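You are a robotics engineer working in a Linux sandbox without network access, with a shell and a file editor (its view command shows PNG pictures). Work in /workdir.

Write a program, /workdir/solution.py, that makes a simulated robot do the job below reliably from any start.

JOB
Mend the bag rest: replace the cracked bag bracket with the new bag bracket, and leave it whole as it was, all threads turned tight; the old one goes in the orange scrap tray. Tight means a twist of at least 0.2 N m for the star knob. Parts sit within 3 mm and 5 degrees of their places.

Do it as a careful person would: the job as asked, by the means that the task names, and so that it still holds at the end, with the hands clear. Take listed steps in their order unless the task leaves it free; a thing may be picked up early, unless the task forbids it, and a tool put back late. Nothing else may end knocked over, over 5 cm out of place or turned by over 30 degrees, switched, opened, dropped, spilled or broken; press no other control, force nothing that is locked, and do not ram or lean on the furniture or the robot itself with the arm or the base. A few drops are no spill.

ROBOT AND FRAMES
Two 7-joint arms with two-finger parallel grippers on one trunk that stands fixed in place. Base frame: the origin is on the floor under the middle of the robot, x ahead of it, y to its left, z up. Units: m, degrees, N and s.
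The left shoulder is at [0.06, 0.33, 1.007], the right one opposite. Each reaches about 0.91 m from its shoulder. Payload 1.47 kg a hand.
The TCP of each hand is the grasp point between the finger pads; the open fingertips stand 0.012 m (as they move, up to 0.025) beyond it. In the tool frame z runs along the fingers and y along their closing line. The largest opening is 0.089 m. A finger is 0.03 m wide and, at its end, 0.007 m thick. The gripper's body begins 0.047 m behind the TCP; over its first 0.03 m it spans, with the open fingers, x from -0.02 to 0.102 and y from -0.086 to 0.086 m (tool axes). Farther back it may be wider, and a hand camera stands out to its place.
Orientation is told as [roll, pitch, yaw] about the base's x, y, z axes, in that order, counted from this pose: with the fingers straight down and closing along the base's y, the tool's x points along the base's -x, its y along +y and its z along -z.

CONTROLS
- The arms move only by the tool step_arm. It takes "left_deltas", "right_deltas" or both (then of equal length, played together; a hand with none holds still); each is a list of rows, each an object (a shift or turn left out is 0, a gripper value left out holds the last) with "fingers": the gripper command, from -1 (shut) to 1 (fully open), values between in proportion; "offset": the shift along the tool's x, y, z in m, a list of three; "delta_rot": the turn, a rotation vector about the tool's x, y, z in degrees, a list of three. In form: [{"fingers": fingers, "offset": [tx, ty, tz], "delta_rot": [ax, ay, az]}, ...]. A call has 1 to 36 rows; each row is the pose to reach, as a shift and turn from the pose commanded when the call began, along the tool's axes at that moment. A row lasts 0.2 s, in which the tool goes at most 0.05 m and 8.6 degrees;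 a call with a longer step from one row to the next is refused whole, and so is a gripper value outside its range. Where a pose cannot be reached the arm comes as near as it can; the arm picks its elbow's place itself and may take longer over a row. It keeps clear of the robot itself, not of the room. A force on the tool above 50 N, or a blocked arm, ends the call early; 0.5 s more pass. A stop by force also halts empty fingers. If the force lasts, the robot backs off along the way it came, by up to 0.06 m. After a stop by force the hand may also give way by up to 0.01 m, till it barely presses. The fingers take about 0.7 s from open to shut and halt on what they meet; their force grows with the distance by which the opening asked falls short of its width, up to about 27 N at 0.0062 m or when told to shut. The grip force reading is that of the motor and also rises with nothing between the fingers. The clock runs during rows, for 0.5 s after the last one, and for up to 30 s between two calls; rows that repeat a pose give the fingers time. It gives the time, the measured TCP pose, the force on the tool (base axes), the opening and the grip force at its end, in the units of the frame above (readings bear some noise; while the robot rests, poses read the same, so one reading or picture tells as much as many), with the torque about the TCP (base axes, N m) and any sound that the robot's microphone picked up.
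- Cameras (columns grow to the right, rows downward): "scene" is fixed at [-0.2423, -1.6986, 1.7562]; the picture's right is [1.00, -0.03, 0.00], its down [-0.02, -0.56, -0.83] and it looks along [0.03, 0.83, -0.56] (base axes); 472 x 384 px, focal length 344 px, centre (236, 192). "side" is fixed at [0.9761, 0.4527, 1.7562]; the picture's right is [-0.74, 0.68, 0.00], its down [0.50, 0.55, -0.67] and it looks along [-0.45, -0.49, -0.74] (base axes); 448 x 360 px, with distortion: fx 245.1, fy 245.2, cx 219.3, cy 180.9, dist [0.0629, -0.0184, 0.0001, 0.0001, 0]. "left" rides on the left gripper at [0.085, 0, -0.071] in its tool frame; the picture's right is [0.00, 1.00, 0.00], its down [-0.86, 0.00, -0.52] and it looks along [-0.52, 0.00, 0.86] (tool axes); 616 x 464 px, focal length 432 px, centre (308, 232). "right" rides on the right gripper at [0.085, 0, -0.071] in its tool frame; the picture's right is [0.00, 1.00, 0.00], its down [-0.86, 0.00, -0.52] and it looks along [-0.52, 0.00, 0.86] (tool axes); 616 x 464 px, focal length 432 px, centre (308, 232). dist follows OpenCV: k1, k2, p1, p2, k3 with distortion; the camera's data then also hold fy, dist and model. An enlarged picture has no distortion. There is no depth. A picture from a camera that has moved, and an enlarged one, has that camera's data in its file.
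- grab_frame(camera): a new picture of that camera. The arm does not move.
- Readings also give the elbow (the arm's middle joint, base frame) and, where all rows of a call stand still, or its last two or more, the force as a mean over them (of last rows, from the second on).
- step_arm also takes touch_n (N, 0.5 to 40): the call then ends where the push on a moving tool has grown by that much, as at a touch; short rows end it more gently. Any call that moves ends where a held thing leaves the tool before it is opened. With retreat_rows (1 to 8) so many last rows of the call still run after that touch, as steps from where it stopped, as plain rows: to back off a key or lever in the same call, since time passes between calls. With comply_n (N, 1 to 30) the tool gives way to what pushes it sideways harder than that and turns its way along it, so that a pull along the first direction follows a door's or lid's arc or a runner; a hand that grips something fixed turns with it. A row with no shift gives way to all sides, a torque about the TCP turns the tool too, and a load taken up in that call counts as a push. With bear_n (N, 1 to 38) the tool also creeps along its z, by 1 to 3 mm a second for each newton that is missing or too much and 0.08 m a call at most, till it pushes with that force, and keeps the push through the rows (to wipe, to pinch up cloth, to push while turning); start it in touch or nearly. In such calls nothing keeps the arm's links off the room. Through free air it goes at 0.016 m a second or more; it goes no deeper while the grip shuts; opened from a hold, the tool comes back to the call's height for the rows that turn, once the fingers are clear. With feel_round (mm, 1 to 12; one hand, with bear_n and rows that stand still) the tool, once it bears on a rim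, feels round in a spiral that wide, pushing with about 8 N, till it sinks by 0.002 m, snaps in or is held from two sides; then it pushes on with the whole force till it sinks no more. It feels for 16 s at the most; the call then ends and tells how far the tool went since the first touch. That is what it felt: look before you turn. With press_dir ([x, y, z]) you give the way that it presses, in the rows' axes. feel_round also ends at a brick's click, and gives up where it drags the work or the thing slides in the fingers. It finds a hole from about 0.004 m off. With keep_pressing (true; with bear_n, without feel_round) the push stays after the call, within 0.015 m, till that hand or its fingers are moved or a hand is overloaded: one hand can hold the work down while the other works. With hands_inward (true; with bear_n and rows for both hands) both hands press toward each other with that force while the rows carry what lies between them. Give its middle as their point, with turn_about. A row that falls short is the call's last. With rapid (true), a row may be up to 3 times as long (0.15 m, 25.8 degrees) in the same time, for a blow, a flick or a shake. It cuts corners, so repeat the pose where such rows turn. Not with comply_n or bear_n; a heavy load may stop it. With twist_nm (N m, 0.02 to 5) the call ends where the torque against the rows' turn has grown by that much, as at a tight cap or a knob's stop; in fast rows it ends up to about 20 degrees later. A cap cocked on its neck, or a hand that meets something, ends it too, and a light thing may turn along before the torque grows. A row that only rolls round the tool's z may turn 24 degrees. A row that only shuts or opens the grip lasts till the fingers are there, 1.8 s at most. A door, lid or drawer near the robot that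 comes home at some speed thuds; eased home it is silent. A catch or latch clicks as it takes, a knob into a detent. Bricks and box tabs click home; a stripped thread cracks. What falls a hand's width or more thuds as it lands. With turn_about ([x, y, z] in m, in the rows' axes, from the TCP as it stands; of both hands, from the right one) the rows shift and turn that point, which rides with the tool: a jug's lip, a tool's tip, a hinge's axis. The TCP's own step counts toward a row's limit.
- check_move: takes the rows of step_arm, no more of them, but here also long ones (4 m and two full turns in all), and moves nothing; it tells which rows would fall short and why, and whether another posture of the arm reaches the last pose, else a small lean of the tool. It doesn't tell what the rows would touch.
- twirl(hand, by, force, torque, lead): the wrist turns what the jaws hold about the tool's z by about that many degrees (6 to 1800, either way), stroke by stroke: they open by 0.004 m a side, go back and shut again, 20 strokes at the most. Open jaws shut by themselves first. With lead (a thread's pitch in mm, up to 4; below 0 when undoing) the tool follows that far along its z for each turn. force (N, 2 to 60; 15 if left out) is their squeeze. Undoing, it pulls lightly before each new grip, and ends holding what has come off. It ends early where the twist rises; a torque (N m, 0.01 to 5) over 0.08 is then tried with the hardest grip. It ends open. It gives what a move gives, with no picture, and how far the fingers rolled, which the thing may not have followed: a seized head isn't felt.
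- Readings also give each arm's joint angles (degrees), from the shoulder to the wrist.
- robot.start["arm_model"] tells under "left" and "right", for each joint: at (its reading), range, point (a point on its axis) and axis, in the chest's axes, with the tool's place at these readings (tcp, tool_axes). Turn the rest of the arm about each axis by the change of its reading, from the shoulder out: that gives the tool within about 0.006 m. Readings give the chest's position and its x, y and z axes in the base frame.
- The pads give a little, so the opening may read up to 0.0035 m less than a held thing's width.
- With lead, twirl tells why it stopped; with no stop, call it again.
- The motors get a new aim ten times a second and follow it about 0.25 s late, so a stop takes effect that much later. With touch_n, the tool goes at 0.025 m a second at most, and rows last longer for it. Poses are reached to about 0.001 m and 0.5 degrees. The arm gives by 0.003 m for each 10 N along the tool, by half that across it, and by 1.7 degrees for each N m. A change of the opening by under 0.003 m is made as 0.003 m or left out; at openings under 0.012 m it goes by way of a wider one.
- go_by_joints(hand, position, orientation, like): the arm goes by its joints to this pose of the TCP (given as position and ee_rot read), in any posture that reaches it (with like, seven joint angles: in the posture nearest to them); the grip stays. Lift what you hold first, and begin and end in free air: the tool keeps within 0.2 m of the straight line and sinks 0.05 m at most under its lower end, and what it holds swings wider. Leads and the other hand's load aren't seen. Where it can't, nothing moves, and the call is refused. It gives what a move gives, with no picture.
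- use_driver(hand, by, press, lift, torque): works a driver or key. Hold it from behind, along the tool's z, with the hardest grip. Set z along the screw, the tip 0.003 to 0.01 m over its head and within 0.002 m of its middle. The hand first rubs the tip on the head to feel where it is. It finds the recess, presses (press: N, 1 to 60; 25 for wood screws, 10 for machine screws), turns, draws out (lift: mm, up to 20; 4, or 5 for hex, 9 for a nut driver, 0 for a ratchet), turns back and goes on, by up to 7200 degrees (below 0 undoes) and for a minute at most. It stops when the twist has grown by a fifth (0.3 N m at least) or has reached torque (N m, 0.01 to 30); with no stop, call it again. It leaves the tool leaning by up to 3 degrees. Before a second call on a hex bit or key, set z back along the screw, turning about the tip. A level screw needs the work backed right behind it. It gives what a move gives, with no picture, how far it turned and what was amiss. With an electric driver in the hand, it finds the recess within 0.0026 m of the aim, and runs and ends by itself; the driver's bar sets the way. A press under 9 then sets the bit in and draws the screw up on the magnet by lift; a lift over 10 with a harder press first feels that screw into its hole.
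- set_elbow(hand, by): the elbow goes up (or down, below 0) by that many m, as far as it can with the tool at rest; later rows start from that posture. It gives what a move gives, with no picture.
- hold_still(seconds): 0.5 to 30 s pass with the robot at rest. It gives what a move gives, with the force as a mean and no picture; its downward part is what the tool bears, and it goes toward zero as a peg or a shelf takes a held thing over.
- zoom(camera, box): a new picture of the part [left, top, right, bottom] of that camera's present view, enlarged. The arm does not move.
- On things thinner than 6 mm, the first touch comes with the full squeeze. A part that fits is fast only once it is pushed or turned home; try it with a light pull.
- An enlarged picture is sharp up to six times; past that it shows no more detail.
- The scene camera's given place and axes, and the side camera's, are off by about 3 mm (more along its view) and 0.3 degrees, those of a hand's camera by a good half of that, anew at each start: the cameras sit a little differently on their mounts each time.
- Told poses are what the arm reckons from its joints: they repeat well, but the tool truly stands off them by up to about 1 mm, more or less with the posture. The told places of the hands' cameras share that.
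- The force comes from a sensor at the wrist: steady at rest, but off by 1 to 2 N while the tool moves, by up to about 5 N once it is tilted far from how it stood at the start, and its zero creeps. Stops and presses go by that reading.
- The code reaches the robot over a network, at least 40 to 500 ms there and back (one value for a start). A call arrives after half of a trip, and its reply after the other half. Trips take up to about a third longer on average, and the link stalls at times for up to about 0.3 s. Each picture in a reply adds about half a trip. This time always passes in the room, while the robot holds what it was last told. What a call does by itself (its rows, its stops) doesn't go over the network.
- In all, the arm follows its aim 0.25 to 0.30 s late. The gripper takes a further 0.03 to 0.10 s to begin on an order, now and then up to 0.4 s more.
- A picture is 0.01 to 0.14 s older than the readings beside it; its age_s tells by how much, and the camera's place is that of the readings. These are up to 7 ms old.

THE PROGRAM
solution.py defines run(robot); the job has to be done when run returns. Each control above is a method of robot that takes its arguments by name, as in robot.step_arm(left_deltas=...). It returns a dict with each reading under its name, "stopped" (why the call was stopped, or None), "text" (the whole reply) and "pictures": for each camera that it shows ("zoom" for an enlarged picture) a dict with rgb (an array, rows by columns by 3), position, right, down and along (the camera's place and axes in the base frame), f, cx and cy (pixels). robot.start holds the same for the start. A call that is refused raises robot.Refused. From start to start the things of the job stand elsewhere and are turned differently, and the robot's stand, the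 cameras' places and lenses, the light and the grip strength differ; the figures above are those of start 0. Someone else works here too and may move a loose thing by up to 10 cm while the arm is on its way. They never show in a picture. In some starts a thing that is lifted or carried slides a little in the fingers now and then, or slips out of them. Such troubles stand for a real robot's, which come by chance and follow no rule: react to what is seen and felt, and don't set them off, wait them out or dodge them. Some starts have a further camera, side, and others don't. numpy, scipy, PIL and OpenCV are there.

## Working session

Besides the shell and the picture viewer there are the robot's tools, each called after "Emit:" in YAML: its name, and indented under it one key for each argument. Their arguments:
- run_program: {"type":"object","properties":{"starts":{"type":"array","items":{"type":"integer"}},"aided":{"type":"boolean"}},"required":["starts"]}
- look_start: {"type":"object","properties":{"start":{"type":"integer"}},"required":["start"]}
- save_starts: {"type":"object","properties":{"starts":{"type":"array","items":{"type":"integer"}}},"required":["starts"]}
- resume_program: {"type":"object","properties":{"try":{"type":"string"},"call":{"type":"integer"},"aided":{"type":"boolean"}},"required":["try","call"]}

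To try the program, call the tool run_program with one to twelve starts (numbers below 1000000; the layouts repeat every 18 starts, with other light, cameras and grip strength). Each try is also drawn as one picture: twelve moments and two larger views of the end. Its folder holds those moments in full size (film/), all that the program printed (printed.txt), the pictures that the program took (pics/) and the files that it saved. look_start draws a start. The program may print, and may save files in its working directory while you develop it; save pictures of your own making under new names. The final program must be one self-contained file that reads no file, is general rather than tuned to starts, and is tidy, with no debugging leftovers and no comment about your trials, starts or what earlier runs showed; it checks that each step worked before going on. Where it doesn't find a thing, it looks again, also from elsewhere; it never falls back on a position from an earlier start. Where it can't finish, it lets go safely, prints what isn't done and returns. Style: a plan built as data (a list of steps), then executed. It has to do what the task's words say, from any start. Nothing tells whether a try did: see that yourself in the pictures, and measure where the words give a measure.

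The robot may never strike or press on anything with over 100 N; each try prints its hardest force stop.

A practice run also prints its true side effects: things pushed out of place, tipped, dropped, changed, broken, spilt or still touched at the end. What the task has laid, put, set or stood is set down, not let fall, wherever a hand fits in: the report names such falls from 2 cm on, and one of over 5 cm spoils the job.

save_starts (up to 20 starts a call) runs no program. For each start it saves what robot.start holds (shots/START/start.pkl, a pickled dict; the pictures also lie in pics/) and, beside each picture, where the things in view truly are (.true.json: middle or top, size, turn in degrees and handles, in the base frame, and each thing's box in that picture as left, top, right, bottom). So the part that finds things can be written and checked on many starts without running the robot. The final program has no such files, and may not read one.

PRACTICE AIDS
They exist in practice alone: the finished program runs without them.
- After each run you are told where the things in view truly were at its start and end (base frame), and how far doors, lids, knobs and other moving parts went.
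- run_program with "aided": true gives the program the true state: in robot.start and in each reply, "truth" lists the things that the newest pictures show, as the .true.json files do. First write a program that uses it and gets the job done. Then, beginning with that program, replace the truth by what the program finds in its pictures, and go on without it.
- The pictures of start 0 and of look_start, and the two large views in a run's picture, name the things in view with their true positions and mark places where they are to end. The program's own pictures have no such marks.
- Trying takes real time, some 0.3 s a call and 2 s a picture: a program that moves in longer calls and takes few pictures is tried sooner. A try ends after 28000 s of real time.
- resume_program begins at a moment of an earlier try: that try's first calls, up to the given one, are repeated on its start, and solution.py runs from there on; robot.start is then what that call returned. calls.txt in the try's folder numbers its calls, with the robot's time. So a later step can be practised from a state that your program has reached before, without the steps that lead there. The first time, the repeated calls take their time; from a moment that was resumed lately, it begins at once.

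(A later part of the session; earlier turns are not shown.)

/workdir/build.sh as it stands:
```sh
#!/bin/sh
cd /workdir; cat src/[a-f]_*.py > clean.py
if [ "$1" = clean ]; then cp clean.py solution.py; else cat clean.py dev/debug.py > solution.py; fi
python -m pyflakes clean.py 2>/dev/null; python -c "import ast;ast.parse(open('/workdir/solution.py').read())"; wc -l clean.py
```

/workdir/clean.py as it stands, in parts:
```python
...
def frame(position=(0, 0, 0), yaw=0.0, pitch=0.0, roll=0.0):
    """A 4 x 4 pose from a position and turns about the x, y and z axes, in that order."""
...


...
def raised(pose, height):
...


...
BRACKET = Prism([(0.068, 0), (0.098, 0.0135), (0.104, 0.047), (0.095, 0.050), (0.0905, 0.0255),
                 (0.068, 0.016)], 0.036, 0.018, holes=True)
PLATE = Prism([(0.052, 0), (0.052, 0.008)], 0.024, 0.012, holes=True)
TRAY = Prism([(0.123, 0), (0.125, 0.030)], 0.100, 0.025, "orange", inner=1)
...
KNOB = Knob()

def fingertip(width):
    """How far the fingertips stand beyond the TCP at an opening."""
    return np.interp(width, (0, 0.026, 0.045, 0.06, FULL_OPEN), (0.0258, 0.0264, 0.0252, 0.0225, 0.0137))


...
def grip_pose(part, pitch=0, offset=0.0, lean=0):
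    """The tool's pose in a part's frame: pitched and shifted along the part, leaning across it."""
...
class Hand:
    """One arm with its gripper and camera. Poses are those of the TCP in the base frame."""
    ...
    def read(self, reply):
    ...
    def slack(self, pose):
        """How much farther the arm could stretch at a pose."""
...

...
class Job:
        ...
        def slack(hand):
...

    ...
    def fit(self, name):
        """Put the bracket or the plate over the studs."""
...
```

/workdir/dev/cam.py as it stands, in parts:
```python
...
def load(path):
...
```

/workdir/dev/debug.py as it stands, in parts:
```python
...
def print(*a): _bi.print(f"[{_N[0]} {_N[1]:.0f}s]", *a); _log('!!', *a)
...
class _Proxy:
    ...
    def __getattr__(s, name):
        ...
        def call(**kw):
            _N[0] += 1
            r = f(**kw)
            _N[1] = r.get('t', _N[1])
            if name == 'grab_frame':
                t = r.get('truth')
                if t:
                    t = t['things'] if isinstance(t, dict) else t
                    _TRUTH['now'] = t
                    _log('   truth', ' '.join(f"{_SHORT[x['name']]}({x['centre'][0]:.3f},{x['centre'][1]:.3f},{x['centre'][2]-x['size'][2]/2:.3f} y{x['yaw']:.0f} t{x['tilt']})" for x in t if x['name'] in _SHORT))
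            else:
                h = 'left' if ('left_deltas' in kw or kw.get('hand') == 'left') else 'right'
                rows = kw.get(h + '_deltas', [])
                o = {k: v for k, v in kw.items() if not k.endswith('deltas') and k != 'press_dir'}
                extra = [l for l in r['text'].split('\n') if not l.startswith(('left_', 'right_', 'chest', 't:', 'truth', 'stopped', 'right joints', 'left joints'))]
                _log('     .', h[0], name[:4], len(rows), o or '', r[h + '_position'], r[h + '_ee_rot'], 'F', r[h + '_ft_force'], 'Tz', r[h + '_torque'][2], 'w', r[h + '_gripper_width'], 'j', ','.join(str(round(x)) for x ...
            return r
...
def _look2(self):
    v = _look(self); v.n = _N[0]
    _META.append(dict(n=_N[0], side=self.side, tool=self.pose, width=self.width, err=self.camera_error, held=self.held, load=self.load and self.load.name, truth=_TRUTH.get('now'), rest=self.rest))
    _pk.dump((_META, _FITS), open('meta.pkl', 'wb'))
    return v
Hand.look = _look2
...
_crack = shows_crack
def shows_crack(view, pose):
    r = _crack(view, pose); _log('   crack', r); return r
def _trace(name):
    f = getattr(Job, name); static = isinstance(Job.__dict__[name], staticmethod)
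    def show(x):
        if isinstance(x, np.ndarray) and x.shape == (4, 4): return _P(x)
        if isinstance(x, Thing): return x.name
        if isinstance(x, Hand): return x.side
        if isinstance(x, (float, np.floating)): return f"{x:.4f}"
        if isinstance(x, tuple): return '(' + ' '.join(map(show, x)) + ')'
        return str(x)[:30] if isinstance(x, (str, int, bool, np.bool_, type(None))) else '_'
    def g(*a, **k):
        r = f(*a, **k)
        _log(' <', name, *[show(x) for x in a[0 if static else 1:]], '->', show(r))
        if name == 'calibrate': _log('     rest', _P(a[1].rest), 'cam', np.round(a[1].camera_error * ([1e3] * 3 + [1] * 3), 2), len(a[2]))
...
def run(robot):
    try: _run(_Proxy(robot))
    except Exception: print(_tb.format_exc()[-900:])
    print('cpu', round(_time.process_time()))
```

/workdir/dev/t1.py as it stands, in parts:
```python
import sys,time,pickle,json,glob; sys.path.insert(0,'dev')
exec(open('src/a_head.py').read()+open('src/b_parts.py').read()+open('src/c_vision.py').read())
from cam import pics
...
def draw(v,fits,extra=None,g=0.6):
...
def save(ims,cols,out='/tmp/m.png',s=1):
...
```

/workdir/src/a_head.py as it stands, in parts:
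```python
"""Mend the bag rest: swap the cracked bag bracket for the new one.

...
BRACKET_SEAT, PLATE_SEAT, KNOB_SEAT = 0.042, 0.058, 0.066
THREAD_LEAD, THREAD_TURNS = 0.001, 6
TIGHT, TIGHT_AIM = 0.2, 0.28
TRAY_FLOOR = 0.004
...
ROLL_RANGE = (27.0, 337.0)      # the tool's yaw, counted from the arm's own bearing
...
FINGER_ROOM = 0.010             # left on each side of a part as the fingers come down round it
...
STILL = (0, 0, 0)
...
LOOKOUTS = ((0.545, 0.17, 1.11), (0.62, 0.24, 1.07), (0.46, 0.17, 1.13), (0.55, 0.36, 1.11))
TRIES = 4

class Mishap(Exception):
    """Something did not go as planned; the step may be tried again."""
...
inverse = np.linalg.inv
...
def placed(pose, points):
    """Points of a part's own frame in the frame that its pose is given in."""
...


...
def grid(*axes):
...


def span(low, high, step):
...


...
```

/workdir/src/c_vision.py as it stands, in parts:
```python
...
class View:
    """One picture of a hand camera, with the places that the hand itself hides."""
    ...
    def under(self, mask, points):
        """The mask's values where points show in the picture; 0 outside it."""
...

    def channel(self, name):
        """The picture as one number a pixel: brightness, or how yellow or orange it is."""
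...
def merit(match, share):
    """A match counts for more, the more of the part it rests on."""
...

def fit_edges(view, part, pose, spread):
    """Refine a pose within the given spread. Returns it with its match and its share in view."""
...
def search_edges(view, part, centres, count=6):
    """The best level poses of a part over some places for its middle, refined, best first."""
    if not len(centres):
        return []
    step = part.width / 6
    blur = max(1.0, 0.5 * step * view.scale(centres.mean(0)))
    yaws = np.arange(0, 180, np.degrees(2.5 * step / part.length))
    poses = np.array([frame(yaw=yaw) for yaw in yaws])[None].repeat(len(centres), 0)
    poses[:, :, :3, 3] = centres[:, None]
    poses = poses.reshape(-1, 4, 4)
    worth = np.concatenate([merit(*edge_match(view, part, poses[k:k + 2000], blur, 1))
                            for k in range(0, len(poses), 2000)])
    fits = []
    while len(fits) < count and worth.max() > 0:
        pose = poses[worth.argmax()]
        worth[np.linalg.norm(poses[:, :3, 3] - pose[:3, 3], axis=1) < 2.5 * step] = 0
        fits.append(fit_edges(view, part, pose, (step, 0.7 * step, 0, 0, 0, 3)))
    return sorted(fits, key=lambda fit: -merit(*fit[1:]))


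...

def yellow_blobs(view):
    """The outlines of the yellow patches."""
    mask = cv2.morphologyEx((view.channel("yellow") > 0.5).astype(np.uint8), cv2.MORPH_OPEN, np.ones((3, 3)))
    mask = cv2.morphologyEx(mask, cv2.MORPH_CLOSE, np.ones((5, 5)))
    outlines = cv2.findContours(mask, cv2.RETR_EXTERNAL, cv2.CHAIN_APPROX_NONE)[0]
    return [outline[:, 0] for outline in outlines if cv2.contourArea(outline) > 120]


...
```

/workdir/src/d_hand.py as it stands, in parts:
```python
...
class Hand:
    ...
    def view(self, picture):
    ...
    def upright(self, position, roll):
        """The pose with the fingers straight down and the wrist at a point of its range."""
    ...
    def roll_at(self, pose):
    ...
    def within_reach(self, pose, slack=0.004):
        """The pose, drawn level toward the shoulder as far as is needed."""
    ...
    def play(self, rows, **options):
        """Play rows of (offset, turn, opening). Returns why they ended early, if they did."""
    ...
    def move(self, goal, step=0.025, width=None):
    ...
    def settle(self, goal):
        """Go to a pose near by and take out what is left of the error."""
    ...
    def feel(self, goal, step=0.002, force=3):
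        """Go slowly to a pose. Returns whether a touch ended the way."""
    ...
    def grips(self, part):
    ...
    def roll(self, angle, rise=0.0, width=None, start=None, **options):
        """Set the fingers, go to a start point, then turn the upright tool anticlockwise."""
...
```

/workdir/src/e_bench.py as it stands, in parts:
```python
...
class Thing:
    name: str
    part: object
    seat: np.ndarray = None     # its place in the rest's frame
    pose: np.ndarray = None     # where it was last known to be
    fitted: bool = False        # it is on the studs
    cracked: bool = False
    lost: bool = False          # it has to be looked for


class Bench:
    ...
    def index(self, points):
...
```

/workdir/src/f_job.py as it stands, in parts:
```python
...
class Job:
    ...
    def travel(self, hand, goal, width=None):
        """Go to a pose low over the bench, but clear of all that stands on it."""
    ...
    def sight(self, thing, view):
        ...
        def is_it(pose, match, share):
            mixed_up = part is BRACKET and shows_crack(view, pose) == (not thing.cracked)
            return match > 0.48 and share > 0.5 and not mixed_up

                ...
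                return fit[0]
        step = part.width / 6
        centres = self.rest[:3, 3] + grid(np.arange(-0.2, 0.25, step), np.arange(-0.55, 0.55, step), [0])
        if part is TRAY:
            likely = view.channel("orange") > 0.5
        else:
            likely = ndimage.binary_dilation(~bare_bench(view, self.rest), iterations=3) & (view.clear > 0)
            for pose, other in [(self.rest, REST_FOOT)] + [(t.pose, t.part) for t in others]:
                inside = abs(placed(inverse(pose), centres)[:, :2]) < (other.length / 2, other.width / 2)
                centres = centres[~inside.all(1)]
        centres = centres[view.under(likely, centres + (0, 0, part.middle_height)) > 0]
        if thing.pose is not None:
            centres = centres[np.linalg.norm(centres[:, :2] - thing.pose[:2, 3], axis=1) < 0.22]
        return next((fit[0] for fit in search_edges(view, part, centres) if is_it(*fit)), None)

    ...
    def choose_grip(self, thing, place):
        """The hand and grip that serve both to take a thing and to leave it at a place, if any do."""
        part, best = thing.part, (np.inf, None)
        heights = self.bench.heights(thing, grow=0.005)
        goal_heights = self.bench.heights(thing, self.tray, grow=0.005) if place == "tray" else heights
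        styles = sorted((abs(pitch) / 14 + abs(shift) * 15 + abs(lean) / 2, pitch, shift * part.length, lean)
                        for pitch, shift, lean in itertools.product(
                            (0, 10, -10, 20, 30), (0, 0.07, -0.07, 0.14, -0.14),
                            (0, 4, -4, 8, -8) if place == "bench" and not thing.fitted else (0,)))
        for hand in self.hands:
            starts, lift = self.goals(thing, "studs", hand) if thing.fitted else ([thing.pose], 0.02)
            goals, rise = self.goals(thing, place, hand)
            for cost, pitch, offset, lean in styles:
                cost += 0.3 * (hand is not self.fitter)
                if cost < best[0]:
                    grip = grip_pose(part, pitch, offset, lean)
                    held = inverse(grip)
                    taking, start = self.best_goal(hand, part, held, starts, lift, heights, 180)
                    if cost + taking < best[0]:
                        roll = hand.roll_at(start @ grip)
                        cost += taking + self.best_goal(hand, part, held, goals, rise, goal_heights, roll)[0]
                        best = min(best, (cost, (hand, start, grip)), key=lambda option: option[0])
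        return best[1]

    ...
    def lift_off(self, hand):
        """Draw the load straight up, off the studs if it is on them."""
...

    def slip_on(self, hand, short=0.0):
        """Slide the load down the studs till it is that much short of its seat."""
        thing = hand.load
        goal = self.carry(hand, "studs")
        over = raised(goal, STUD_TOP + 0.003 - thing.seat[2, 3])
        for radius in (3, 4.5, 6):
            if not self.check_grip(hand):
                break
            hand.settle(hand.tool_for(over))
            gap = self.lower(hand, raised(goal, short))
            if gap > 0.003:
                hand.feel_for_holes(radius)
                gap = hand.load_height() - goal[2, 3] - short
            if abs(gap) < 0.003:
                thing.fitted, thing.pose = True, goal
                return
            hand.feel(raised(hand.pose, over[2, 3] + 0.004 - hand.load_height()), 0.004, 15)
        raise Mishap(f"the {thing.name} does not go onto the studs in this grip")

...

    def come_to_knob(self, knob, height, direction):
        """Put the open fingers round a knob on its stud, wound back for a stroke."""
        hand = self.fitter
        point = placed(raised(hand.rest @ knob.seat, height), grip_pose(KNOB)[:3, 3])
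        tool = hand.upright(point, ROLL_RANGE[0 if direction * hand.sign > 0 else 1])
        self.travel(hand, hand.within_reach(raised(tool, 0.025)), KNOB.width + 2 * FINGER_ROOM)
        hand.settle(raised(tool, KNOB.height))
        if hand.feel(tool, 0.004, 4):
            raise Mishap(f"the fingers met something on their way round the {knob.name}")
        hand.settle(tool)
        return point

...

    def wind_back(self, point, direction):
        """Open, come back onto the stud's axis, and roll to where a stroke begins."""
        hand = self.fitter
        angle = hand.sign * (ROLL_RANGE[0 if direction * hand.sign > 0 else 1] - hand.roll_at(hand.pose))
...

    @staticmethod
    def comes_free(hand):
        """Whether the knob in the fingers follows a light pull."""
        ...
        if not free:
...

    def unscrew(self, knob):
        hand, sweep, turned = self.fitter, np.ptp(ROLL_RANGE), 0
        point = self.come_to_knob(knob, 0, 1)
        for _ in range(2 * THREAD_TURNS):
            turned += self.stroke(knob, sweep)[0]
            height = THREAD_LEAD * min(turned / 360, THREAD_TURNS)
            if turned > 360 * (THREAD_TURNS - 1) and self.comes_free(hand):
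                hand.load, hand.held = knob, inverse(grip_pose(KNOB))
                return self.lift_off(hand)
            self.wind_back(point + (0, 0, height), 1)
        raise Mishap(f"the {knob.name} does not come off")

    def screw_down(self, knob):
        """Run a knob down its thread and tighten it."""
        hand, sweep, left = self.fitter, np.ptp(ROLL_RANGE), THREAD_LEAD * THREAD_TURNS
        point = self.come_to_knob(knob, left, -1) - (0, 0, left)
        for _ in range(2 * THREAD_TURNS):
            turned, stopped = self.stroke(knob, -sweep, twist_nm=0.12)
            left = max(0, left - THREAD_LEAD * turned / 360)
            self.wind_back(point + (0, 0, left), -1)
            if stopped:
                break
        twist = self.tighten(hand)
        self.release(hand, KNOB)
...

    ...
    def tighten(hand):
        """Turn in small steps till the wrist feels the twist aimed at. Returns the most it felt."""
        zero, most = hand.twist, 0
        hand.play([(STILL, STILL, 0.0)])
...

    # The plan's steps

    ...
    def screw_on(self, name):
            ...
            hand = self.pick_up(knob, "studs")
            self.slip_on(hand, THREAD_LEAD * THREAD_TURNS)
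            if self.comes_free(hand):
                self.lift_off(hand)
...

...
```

```bash
cd /workdir && awk '/== fit the new/{p=1} p' runs/015_start17/debug.txt | cut -c1-175 | sed -n 9,22p; cat > /tmp/t.py <<'E'
exec(open('/workdir/clean.py').read())
import pickle
class R: start=pickle.load(open('/workdir/shots/17/start.pkl','rb'))
h=Hand(R,'right')
for pose in (frame((0.7957,-0.0847,0.7405),-87.9),frame((0.794,-0.039,0.7405),-101)):
  for lean in (0,-4,-8,-10,-12,4,8,10,12):
    row=[(p,o,round(1000*min(h.slack(t),h.slack(raised(t,.02))))) for p in (10,20,30) for o in (0,.029,.05) for t in [pose@grip_pose(BRACKET,p,o,lean)]]
    if max(r[2] for r in row)>-5: print(lean,row)
E
python /tmp/t.py
```

```text
[133 325s]    crack True
[133 325s]    search 950 1.0s ['(0.7957,-0.0847,0.7405 y92.1 t0.0) m0.68 s0.82', '(0.7988,-0.1529,0.7405 y92.9 t0.0) m0.45 s0.77', '(0.7939,-0.0167,0.7405 y91.1 t0.0) m0.48 s0
[133 325s]    crack True
[133 325s]    crack True
[133 325s]    crack None
[133 325s]  < sight new bracket _ -> (0.7939,-0.0167,0.7405 y91.1 t0.0)
[133 325s]  < choose_grip new bracket bench -> None
[133 325s] !! Trouble (fit the new bracket): the new bracket is out of reach
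[133 325s] == let go safely
[134 328s]      . r hold 0 {'seconds': 0.5} [0.7806, -0.1165, 0.8591] [8.4, 19.8, -84.9] F [-0.9, -0.8, -0.1] Tz -0.03 w 0.0559 j 4,61,18,48,4,61,-84  
[135 329s]      . r hold 0 {'seconds': 0.5} [0.7806, -0.1165, 0.8591] [8.4, 19.8, -84.9] F [-0.9, -0.7, -0.1] Tz -0.03 w 0.0559 j 4,61,18,48,4,61,-84  
[136 330s]      . r step 1  [0.7806, -0.1165, 0.8591] [8.4, 19.8, -84.9] F [-0.8, -0.7, -0.1] Tz -0.02 w 0.066 j 4,61,18,48,4,61,-84  
[137 332s]      . r step 8 {'touch_n': 10} [0.7808, -0.1167, 0.8987] [8.4, 19.8, -84.9] F [-0.7, -0.9, -0.2] Tz -0.01 w 0.066 j 4,60,18,43,3,67,-83  
[137 332s]  < recover -> None
4 [(10, 0, -22), (10, 0.029, -15), (10, 0.05, -12), (20, 0, -14), (20, 0.029, -9), (20, 0.05, -6), (30, 0, -9), (30, 0.029, -6), (30, 0.05, -4)]
8 [(10, 0, -4), (10, 0.029, 3), (10, 0.05, 7), (20, 0, 4), (20, 0.029, 9), (20, 0.05, 12), (30, 0, 7), (30, 0.029, 10), (30, 0.05, 12)]
10 [(10, 0, 5), (10, 0.029, 12), (10, 0.05, 16), (20, 0, 12), (20, 0.029, 17), (20, 0.05, 20), (30, 0, 15), (30, 0.029, 18), (30, 0.05, 20)]
12 [(10, 0, 14), (10, 0.029, 20), (10, 0.05, 24), (20, 0, 20), (20, 0.029, 25), (20, 0.05, 28), (30, 0, 22), (30, 0.029, 26), (30, 0.05, 28)]
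0 [(10, 0, -43), (10, 0.029, -29), (10, 0.05, -19), (20, 0, -23), (20, 0.029, -11), (20, 0.05, -2), (30, 0, -8), (30, 0.029, 4), (30, 0.05, 12)]
-4 [(10, 0, -60), (10, 0.029, -46), (10, 0.05, -36), (20, 0, -39), (20, 0.029, -27), (20, 0.05, -18), (30, 0, -23), (30, 0.029, -11), (30, 0.05, -3)]
4 [(10, 0, -27), (10, 0.029, -12), (10, 0.05, -3), (20, 0, -8), (20, 0.029, 5), (20, 0.05, 14), (30, 0, 6), (30, 0.029, 19), (30, 0.05, 27)]
8 [(10, 0, -11), (10, 0.029, 3), (10, 0.05, 14), (20, 0, 7), (20, 0.029, 20), (20, 0.05, 30), (30, 0, 20), (30, 0.029, 33), (30, 0.05, 41)]
10 [(10, 0, -4), (10, 0.029, 11), (10, 0.05, 22), (20, 0, 14), (20, 0.029, 28), (20, 0.05, 37), (30, 0, 27), (30, 0.029, 40), (30, 0.05, 48)]
12 [(10, 0, 4), (10, 0.029, 19), (10, 0.05, 29), (20, 0, 21), (20, 0.029, 35), (20, 0.05, 45), (30, 0, 34), (30, 0.029, 46), (30, 0.05, 55)]
```

```bash
cd /workdir && cat > dev/t6.py <<'E'
exec(open('dev/t1.py').read())
def load(run):
    M,F=pickle.load(open(f'runs/{run}/meta.pkl','rb'))
    files=sorted(f for f in glob.glob(f'runs/{run}/pics/*.png') if '/000_' not in f)
    out=[]
    for m,f in zip(M,files):
        j=json.load(open(f[:-3]+'json')); p={k:np.array(v) if isinstance(v,list) else v for k,v in j.items()}
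        p['rgb']=cv2.imread(f)[:,:,::-1].copy()
        v=View(p,m['tool'],m['width'],m['err']); v.n=m['n']; v.meta=m; v.file=f; v.fits=[x for x in F if x[0]==m['n']]
        t=m['truth']; v.truth=t or []
        out.append(v)
    return out
PARTS=dict(KNOB=KNOB,PLATE=PLATE,BRACKET=BRACKET,TRAY=TRAY)
def true_pose(t): return frame((*t['centre'][:2],t['centre'][2]-t['size'][2]/2),t['yaw'])
E
ls runs/015_start17/pics | head -12; cat runs/015_start17/pics/$(ls runs/015_start17/pics | grep json | tail -1); python - <<'E'
exec(open('/workdir/dev/t6.py').read())
V=load('015_start17'); v=[v for v in V if v.n==133][0]
print(len(V),v.file)
save([draw(v,[]),draw(v,[(BRACKET,v.fits[0][4][0])])],2)
E
```

```text
000_left.json
000_left.png
000_right.json
000_right.png
000_scene.json
000_scene.png
000_side.json
000_side.png
003_left.json
003_left.png
007_right.json
007_right.png
{"position": [0.7654, -0.0601, 0.9538], "right": [0.9898, 0.0377, 0.1375], "down": [0.0107, -0.9814, 0.1921], "along": [0.1422, -0.1886, -0.9717], "f": 431.6, "cx": 308.0, "cy": 232.0, "age_s": 0.021}18 runs/015_start17/pics/165_right.pngTraceback (most recent call last):
  File "<stdin>", line 4, in <module>
IndexError: list index out of range
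```

View /tmp/m.png

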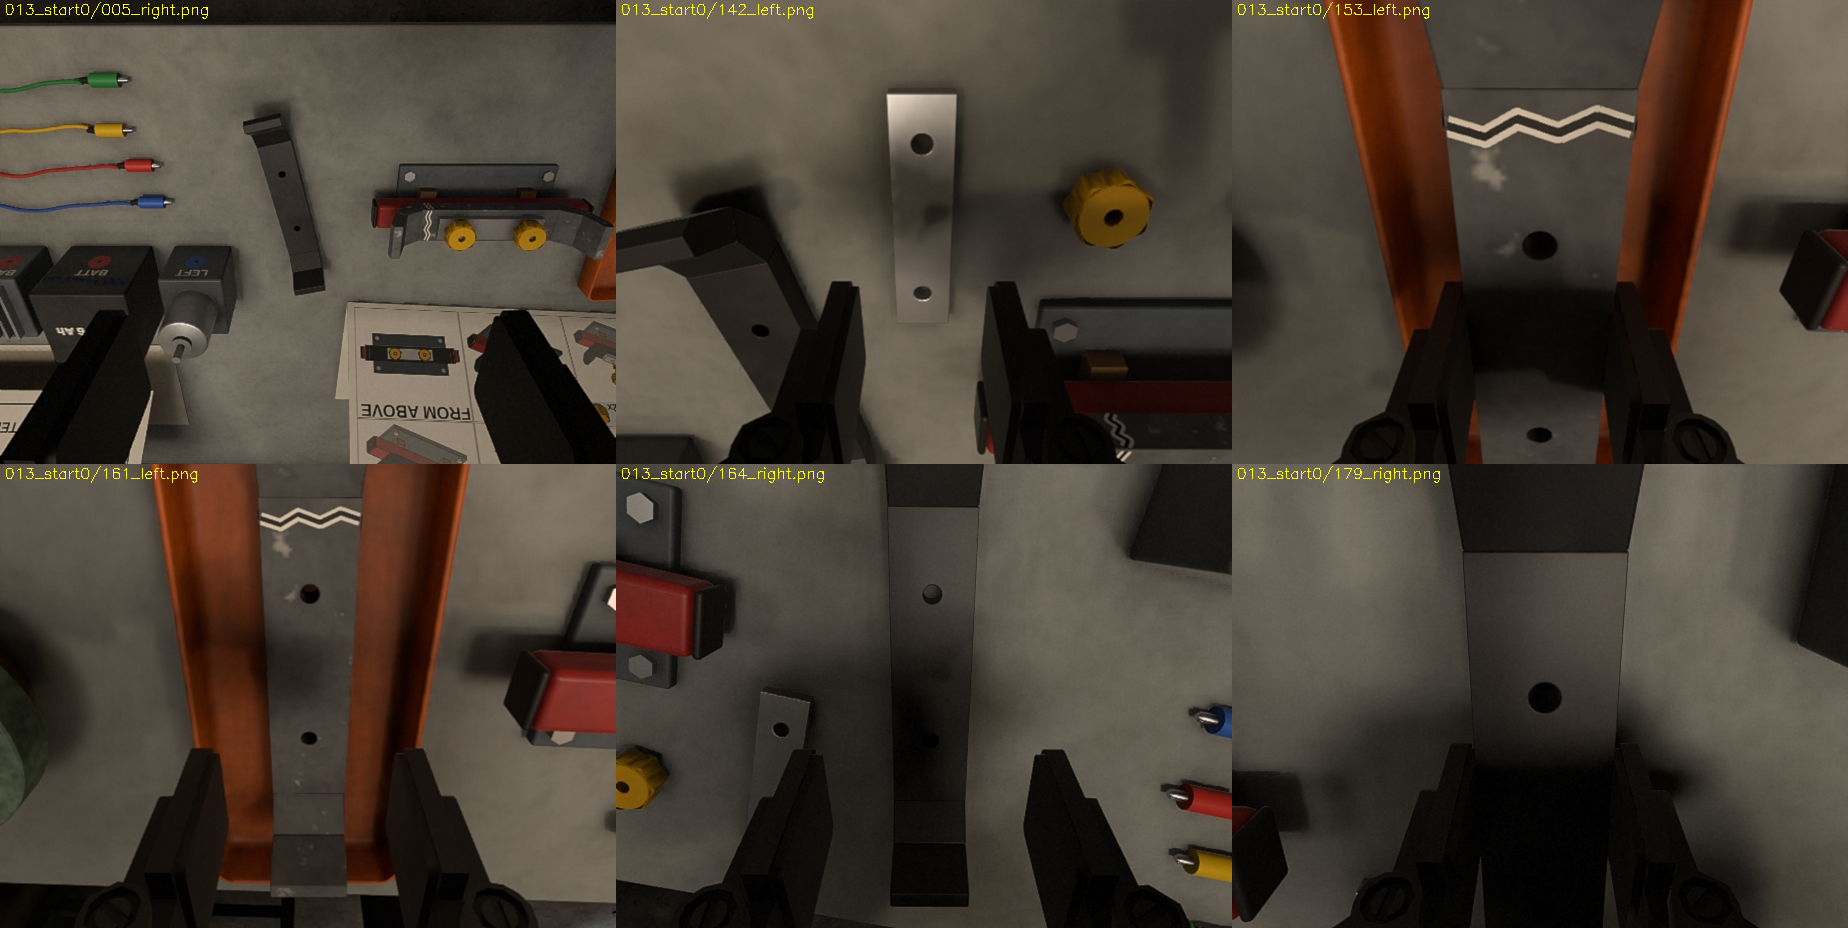

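```bash
cd /workdir && cat > /tmp/t.py <<'E'
exec(open('/workdir/dev/t6.py').read())
def stat(view,pose):
    out=[]
    for end in(-1,1):
        xs=end*span(0.048,0.066,0.0004); ys=span(-0.012,0.012,0.002)
        pts=placed(pose,grid(xs,ys,[0.016]))
        if view.under(view.clear,pts).mean()>0.9:
            g=view.under(view.channel('grey'),pts).reshape(len(xs),len(ys))
            ridge=(g-ndimage.grey_opening(g,(15,1))).max(0)
            out.append(round(float(np.median(ridge)),2))
    return out
res={'new':[],'cra':[]}
for run in ('015_start17','015_start0','015_start1','015_start6','013_start0','013_start6','013_start17'):
    for v in load(run):
        for t in v.truth:
            if 'bag bracket' in t['name'] and t['tilt']<2:
                p,m,s=fit_edges(v,BRACKET,true_pose(t),(.003,.003,0,0,0,1))
                if m>.45 and s>.5:
                    if v.meta['load']: continue
                    r=stat(v,p)
                    if len(r)==2 or t['name'][0]=='n': res[t['name'][:3]].append(max(r,default=0))
        if run=='015_start17' and v.n==133: save([draw(v,[])],1)
for k in res: print(k,sorted(res[k]))
E
python /tmp/t.py
```

```text
new [0.02, 0.02, 0.02, 0.02, 0.03, 0.03, 0.03, 0.03, 0.03, 0.03, 0.03, 0.03, 0.03, 0.03, 0.03, 0.03, 0.04, 0.04, 0.04, 0.04, 0.04, 0.04, 0.04, 0.04, 0.04, 0.04, 0.05, 0.05, 0.05, 0.05, 0.05, 0.05, 0.05, 0.05, 0.05, 0.05, 0.06, 0.06, 0.06, 0.06, 0.06, 0.06, 0.06, 0.06, 0.06, 0.07, 0.07, 0.07, 0.07, 0.07, 0.08, 0.08, 0.09, 0.09, 0.09, 0.1, 0.1, 0.12, 0.13, 0.19, 0.22, 0.31, 0.55]
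cra [0.13, 0.13, 0.81, 0.88, 0.93, 0.93, 0.93, 0.95]
```

View /tmp/m.png

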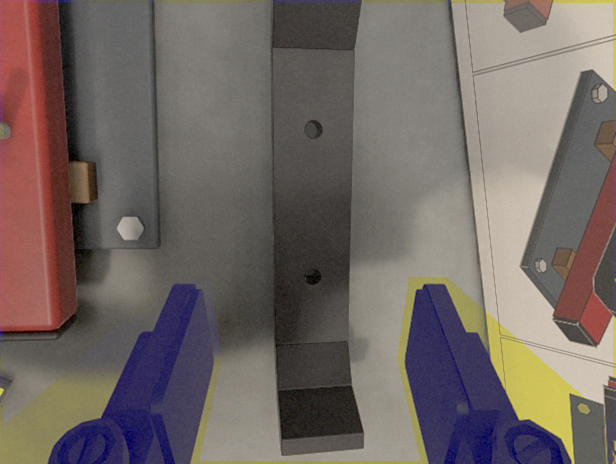

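```bash
cd /workdir && cat > dev/ed.py <<'E'
def sub(f,a,b,n=1):
    s=open(f).read(); assert s.count(a)==n,(f,a,s.count(a)); open(f,'w').write(s.replace(a,b))
def between(f,a,b,new):
    s=open(f).read(); assert s.count(a)==1,(f,a,s.count(a)); i=s.index(a); k=s.index(b,i+1); open(f,'w').write(s[:i]+new+s[k:])
A,B,v,h,e,j=('/workdir/src/'+n+'.py' for n in ('a_head','b_parts','c_vision','d_hand','e_bench','f_job'))
E
python - <<'E'
exec(open('/workdir/dev/ed.py').read())
between(v,'def shows_crack','def yellow_blobs','''def shows_crack(view, pose):
    """Whether a bracket has a crack, a thin pale line across one end of its top; None if unsure."""
    lines = []
    for end in (-1, 1):
        points = placed(pose, grid(end * span(0.048, 0.066, 0.0004), span(-0.012, 0.012, 0.002), [0.016]))
        if view.under(view.clear, points).mean() > 0.9:
            grey = view.under(view.channel("grey"), points).reshape(-1, len(span(-0.012, 0.012, 0.002)))
            lines.append(np.median(ndimage.white_tophat(grey, (15, 1)).max(0)))
    if lines and max(lines) > 0.6:
        return True
    return False if len(lines) == 2 and max(lines) < 0.12 else None


''')
sub(v,'''    return sorted(fits, key=lambda fit: -merit(*fit[1:]))
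''','''    fits.sort(key=lambda fit: -merit(*fit[1:]))
    return [fit for k, fit in enumerate(fits) if not any(covers(part, f[0], fit[0][:3, 3]) for f in fits[:k])]
''')
sub(B,'''def fingertip(width):''','''def covers(part, pose, points):
    """Which points lie over or under a part."""
    return (abs(placed(inverse(pose), points)[..., :2]) < (part.length / 2, part.width / 2)).all(-1)


def fingertip(width):''')
sub(j,'''                inside = abs(placed(inverse(pose), centres)[:, :2]) < (other.length / 2, other.width / 2)
                centres = centres[~inside.all(1)]
''','''                centres = centres[~covers(other, pose, centres)]
''')
sub(j,"match > 0.48 and share > 0.5","match > 0.5 and share > 0.5")
sub(j,"(0, 0.07, -0.07, 0.14, -0.14),","(0, 0.07, -0.07, 0.14, -0.14, 0.22, -0.22),")
sub(j,"(0, 4, -4, 8, -8) if place","(0, 4, -4, 7, -7, 10, -10) if place")
sub(A,"TIGHT, TIGHT_AIM = 0.2, 0.28","TIGHT, TIGHT_AIM = 0.2, 0.3")
between(j,'''        zero, most = hand.twist, 0''','''    # The plan's steps''','''        zero, twists = hand.twist, [0.0]
        hand.play([(STILL, STILL, 0.0)])
        while len(twists) < 32 and np.mean(twists[-2:]) < TIGHT_AIM:
            hand.roll(-2.5)
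            twists.append(hand.twist - zero)
        return np.convolve(twists, (0.5, 0.5), "valid").max()

''')
sub(e,'''    cracked: bool = False
''','''    cracked: bool = False
    undone: float = 0.0         # how far a knob on its stud stands above its seat
''')
between(j,'''    def come_to_knob''','''    @staticmethod
    def comes_free''','''    def knob_grip(self, knob):
        """Where the TCP grips a knob on its stud."""
        return placed(raised(self.fitter.rest @ knob.seat, knob.undone), grip_pose(KNOB)[:3, 3])

    def come_to_knob(self, knob, direction):
        """Put the open fingers round a knob on its stud, wound back for a stroke."""
        hand = self.fitter
        tool = hand.upright(self.knob_grip(knob), ROLL_RANGE[0 if direction * hand.sign > 0 else 1])
        self.travel(hand, hand.within_reach(raised(tool, 0.025)), KNOB.width + 2 * FINGER_ROOM)
        hand.move(raised(tool, KNOB.height))
        if hand.feel(tool, 0.004, 4):
            raise Mishap(f"the fingers met something on their way round the {knob.name}")
        hand.settle(tool)

    def stroke(self, knob, direction, **options):
        """Shut on the knob and turn it anticlockwise (1) or clockwise (-1). Returns whether that ended early."""
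        hand, angle = self.fitter, direction * np.ptp(ROLL_RANGE)
        before = hand.roll_at(hand.pose)
        stopped = hand.roll(angle, THREAD_LEAD * angle / 360, 0.0, **options)
        if not hand.grips(KNOB):
            raise Mishap(f"the fingers are not on the {knob.name}")
        turns = direction * abs(hand.roll_at(hand.pose) - before) / 360
        knob.undone = np.clip(knob.undone + THREAD_LEAD * turns, 0, THREAD_LENGTH)
        return stopped

    def wind_back(self, knob, direction):
        """Open, come back onto the stud's axis, and roll to where a stroke begins."""
        hand = self.fitter
        angle = hand.sign * (ROLL_RANGE[0 if direction * hand.sign > 0 else 1] - hand.roll_at(hand.pose))
        if hand.roll(angle, 0, KNOB.width + 0.010, self.knob_grip(knob)):
            raise Mishap("the hand was stopped while winding back")

''')
between(j,'''    def unscrew(self''','''        twist = self.tighten''','''    def unscrew(self, knob):
        hand = self.fitter
        self.come_to_knob(knob, 1)
        for _ in range(STROKES):
            self.stroke(knob, 1)
            if knob.undone > THREAD_LENGTH - 0.8 * THREAD_LEAD and self.comes_free(hand):
                hand.load, hand.held = knob, inverse(grip_pose(KNOB))
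                return self.lift_off(hand)
            self.wind_back(knob, 1)
        raise Mishap(f"the {knob.name} does not come off")

    def screw_down(self, knob):
        """Run a knob down its thread and tighten it."""
        hand = self.fitter
        self.come_to_knob(knob, -1)
        for _ in range(STROKES):
            stopped = self.stroke(knob, -1, twist_nm=0.12)
            self.wind_back(knob, -1)
            if stopped:
                break
''')
sub(j,'''            self.slip_on(hand, THREAD_LEAD * THREAD_TURNS)
''','''            knob.undone = THREAD_LENGTH
            self.slip_on(hand)
''')
sub(j,'''    def slip_on(self, hand, short=0.0):
        """Slide the load down the studs till it is that much short of its seat."""
        thing = hand.load
''','''    def slip_on(self, hand):
        """Slide the load down the studs as far as it goes without being turned."""
        thing = hand.load
''')
sub(j,"raised(goal, short))","raised(goal, thing.undone))")
sub(j,"goal[2, 3] - short","goal[2, 3] - thing.undone")
sub(A,"THREAD_LEAD, THREAD_TURNS = 0.001, 6","THREAD_LEAD, THREAD_LENGTH = 0.001, 0.006")
sub(A,"TRIES = 4","TRIES, STROKES = 4, 12")
sub('/workdir/dev/debug.py',"'w', r[h + '_gripper_width'],","'w', r[h + '_gripper_width'], 'g', round(r[h + '_grip_force']),")
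sub('/workdir/dev/debug.py',"    print('cpu'","    _pk.dump((_META, _FITS), open('meta.pkl', 'wb'))\n    print('cpu'")
E
./build.sh && python dev/fake.py 0 1 15 17 2>&1 | grep -v ^Done | cut -c1-700
```

```text
1293 clean.py
== 0
   sim 500s calls 186 cpu 3 minslack 0.0040 put k0 [0.582 0.027 0.741]; put k1 [ 0.583 -0.043  0.741]; l pl rpy[ 0.  0. 90.] off-0.000; put pl [ 0.593 -0.112  0.741]; l old rpy[ 0.  0. 90.] off0.000; put old [0.676 0.224 0.745]; r new rpy[   0.   10. -167.] off0.004; put new [0.68  0.025 0.783]; l pl rpy[  0.   0. 180.] off-0.000; put pl [0.68  0.025 0.798]
== 1
   sim 446s calls 174 cpu 3 minslack 0.0040 put k0 [ 0.632 -0.123  0.741]; put k1 [ 0.633 -0.193  0.741]; r pl rpy[ -0. -10.  90.] off0.004; put pl [ 0.643 -0.262  0.741]; r old rpy[  0.  20. -90.] off0.008; put old [0.71  0.066 0.745]; r new rpy[  0.  10. 168.] off-0.004; put new [ 0.73  -0.125  0.783]; r pl rpy[ -0.  10. 180.] off-0.004; put pl [ 0.73  -0.125  0.799]
== 15
   sim 497s calls 188 cpu 3 minslack 0.0039 put k0 [0.582 0.027 0.741]; put k1 [ 0.583 -0.043  0.741]; l pl rpy[ 0.  0. 90.] off-0.000; put pl [ 0.563 -0.142  0.741]; l old rpy[ 0.  0. 90.] off-0.000; put old [0.68  0.228 0.745]; r new rpy[   0.   30. -101.] off0.018; put new [0.68  0.025 0.783]; l pl rpy[ 0.  0. 90.] off-0.000; put pl [0.68  0.025 0.798]
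== 17
   sim 504s calls 193 cpu 3 minslack 0.0040 put k0 [ 0.583 -0.022  0.741]; put k1 [ 0.582 -0.092  0.741]; r pl rpy[  0.   0. -90.] off0.000; put pl [ 0.612 -0.193  0.741]; l old rpy[ 0. 10. 90.] off-0.004; put old [0.684 0.187 0.745]; r new rpy[ 10.  10. -86.] off0.004; TABLE 0.7370; put new [ 0.732 -0.202  0.74 ]; r new rpy[   0.    0. -120.] off-0.000; put new [ 0.68  -0.025  0.783]; r pl rpy[ -0.   0. -90.] off-0.000; put pl [ 0.68  -0.025  0.798]
```

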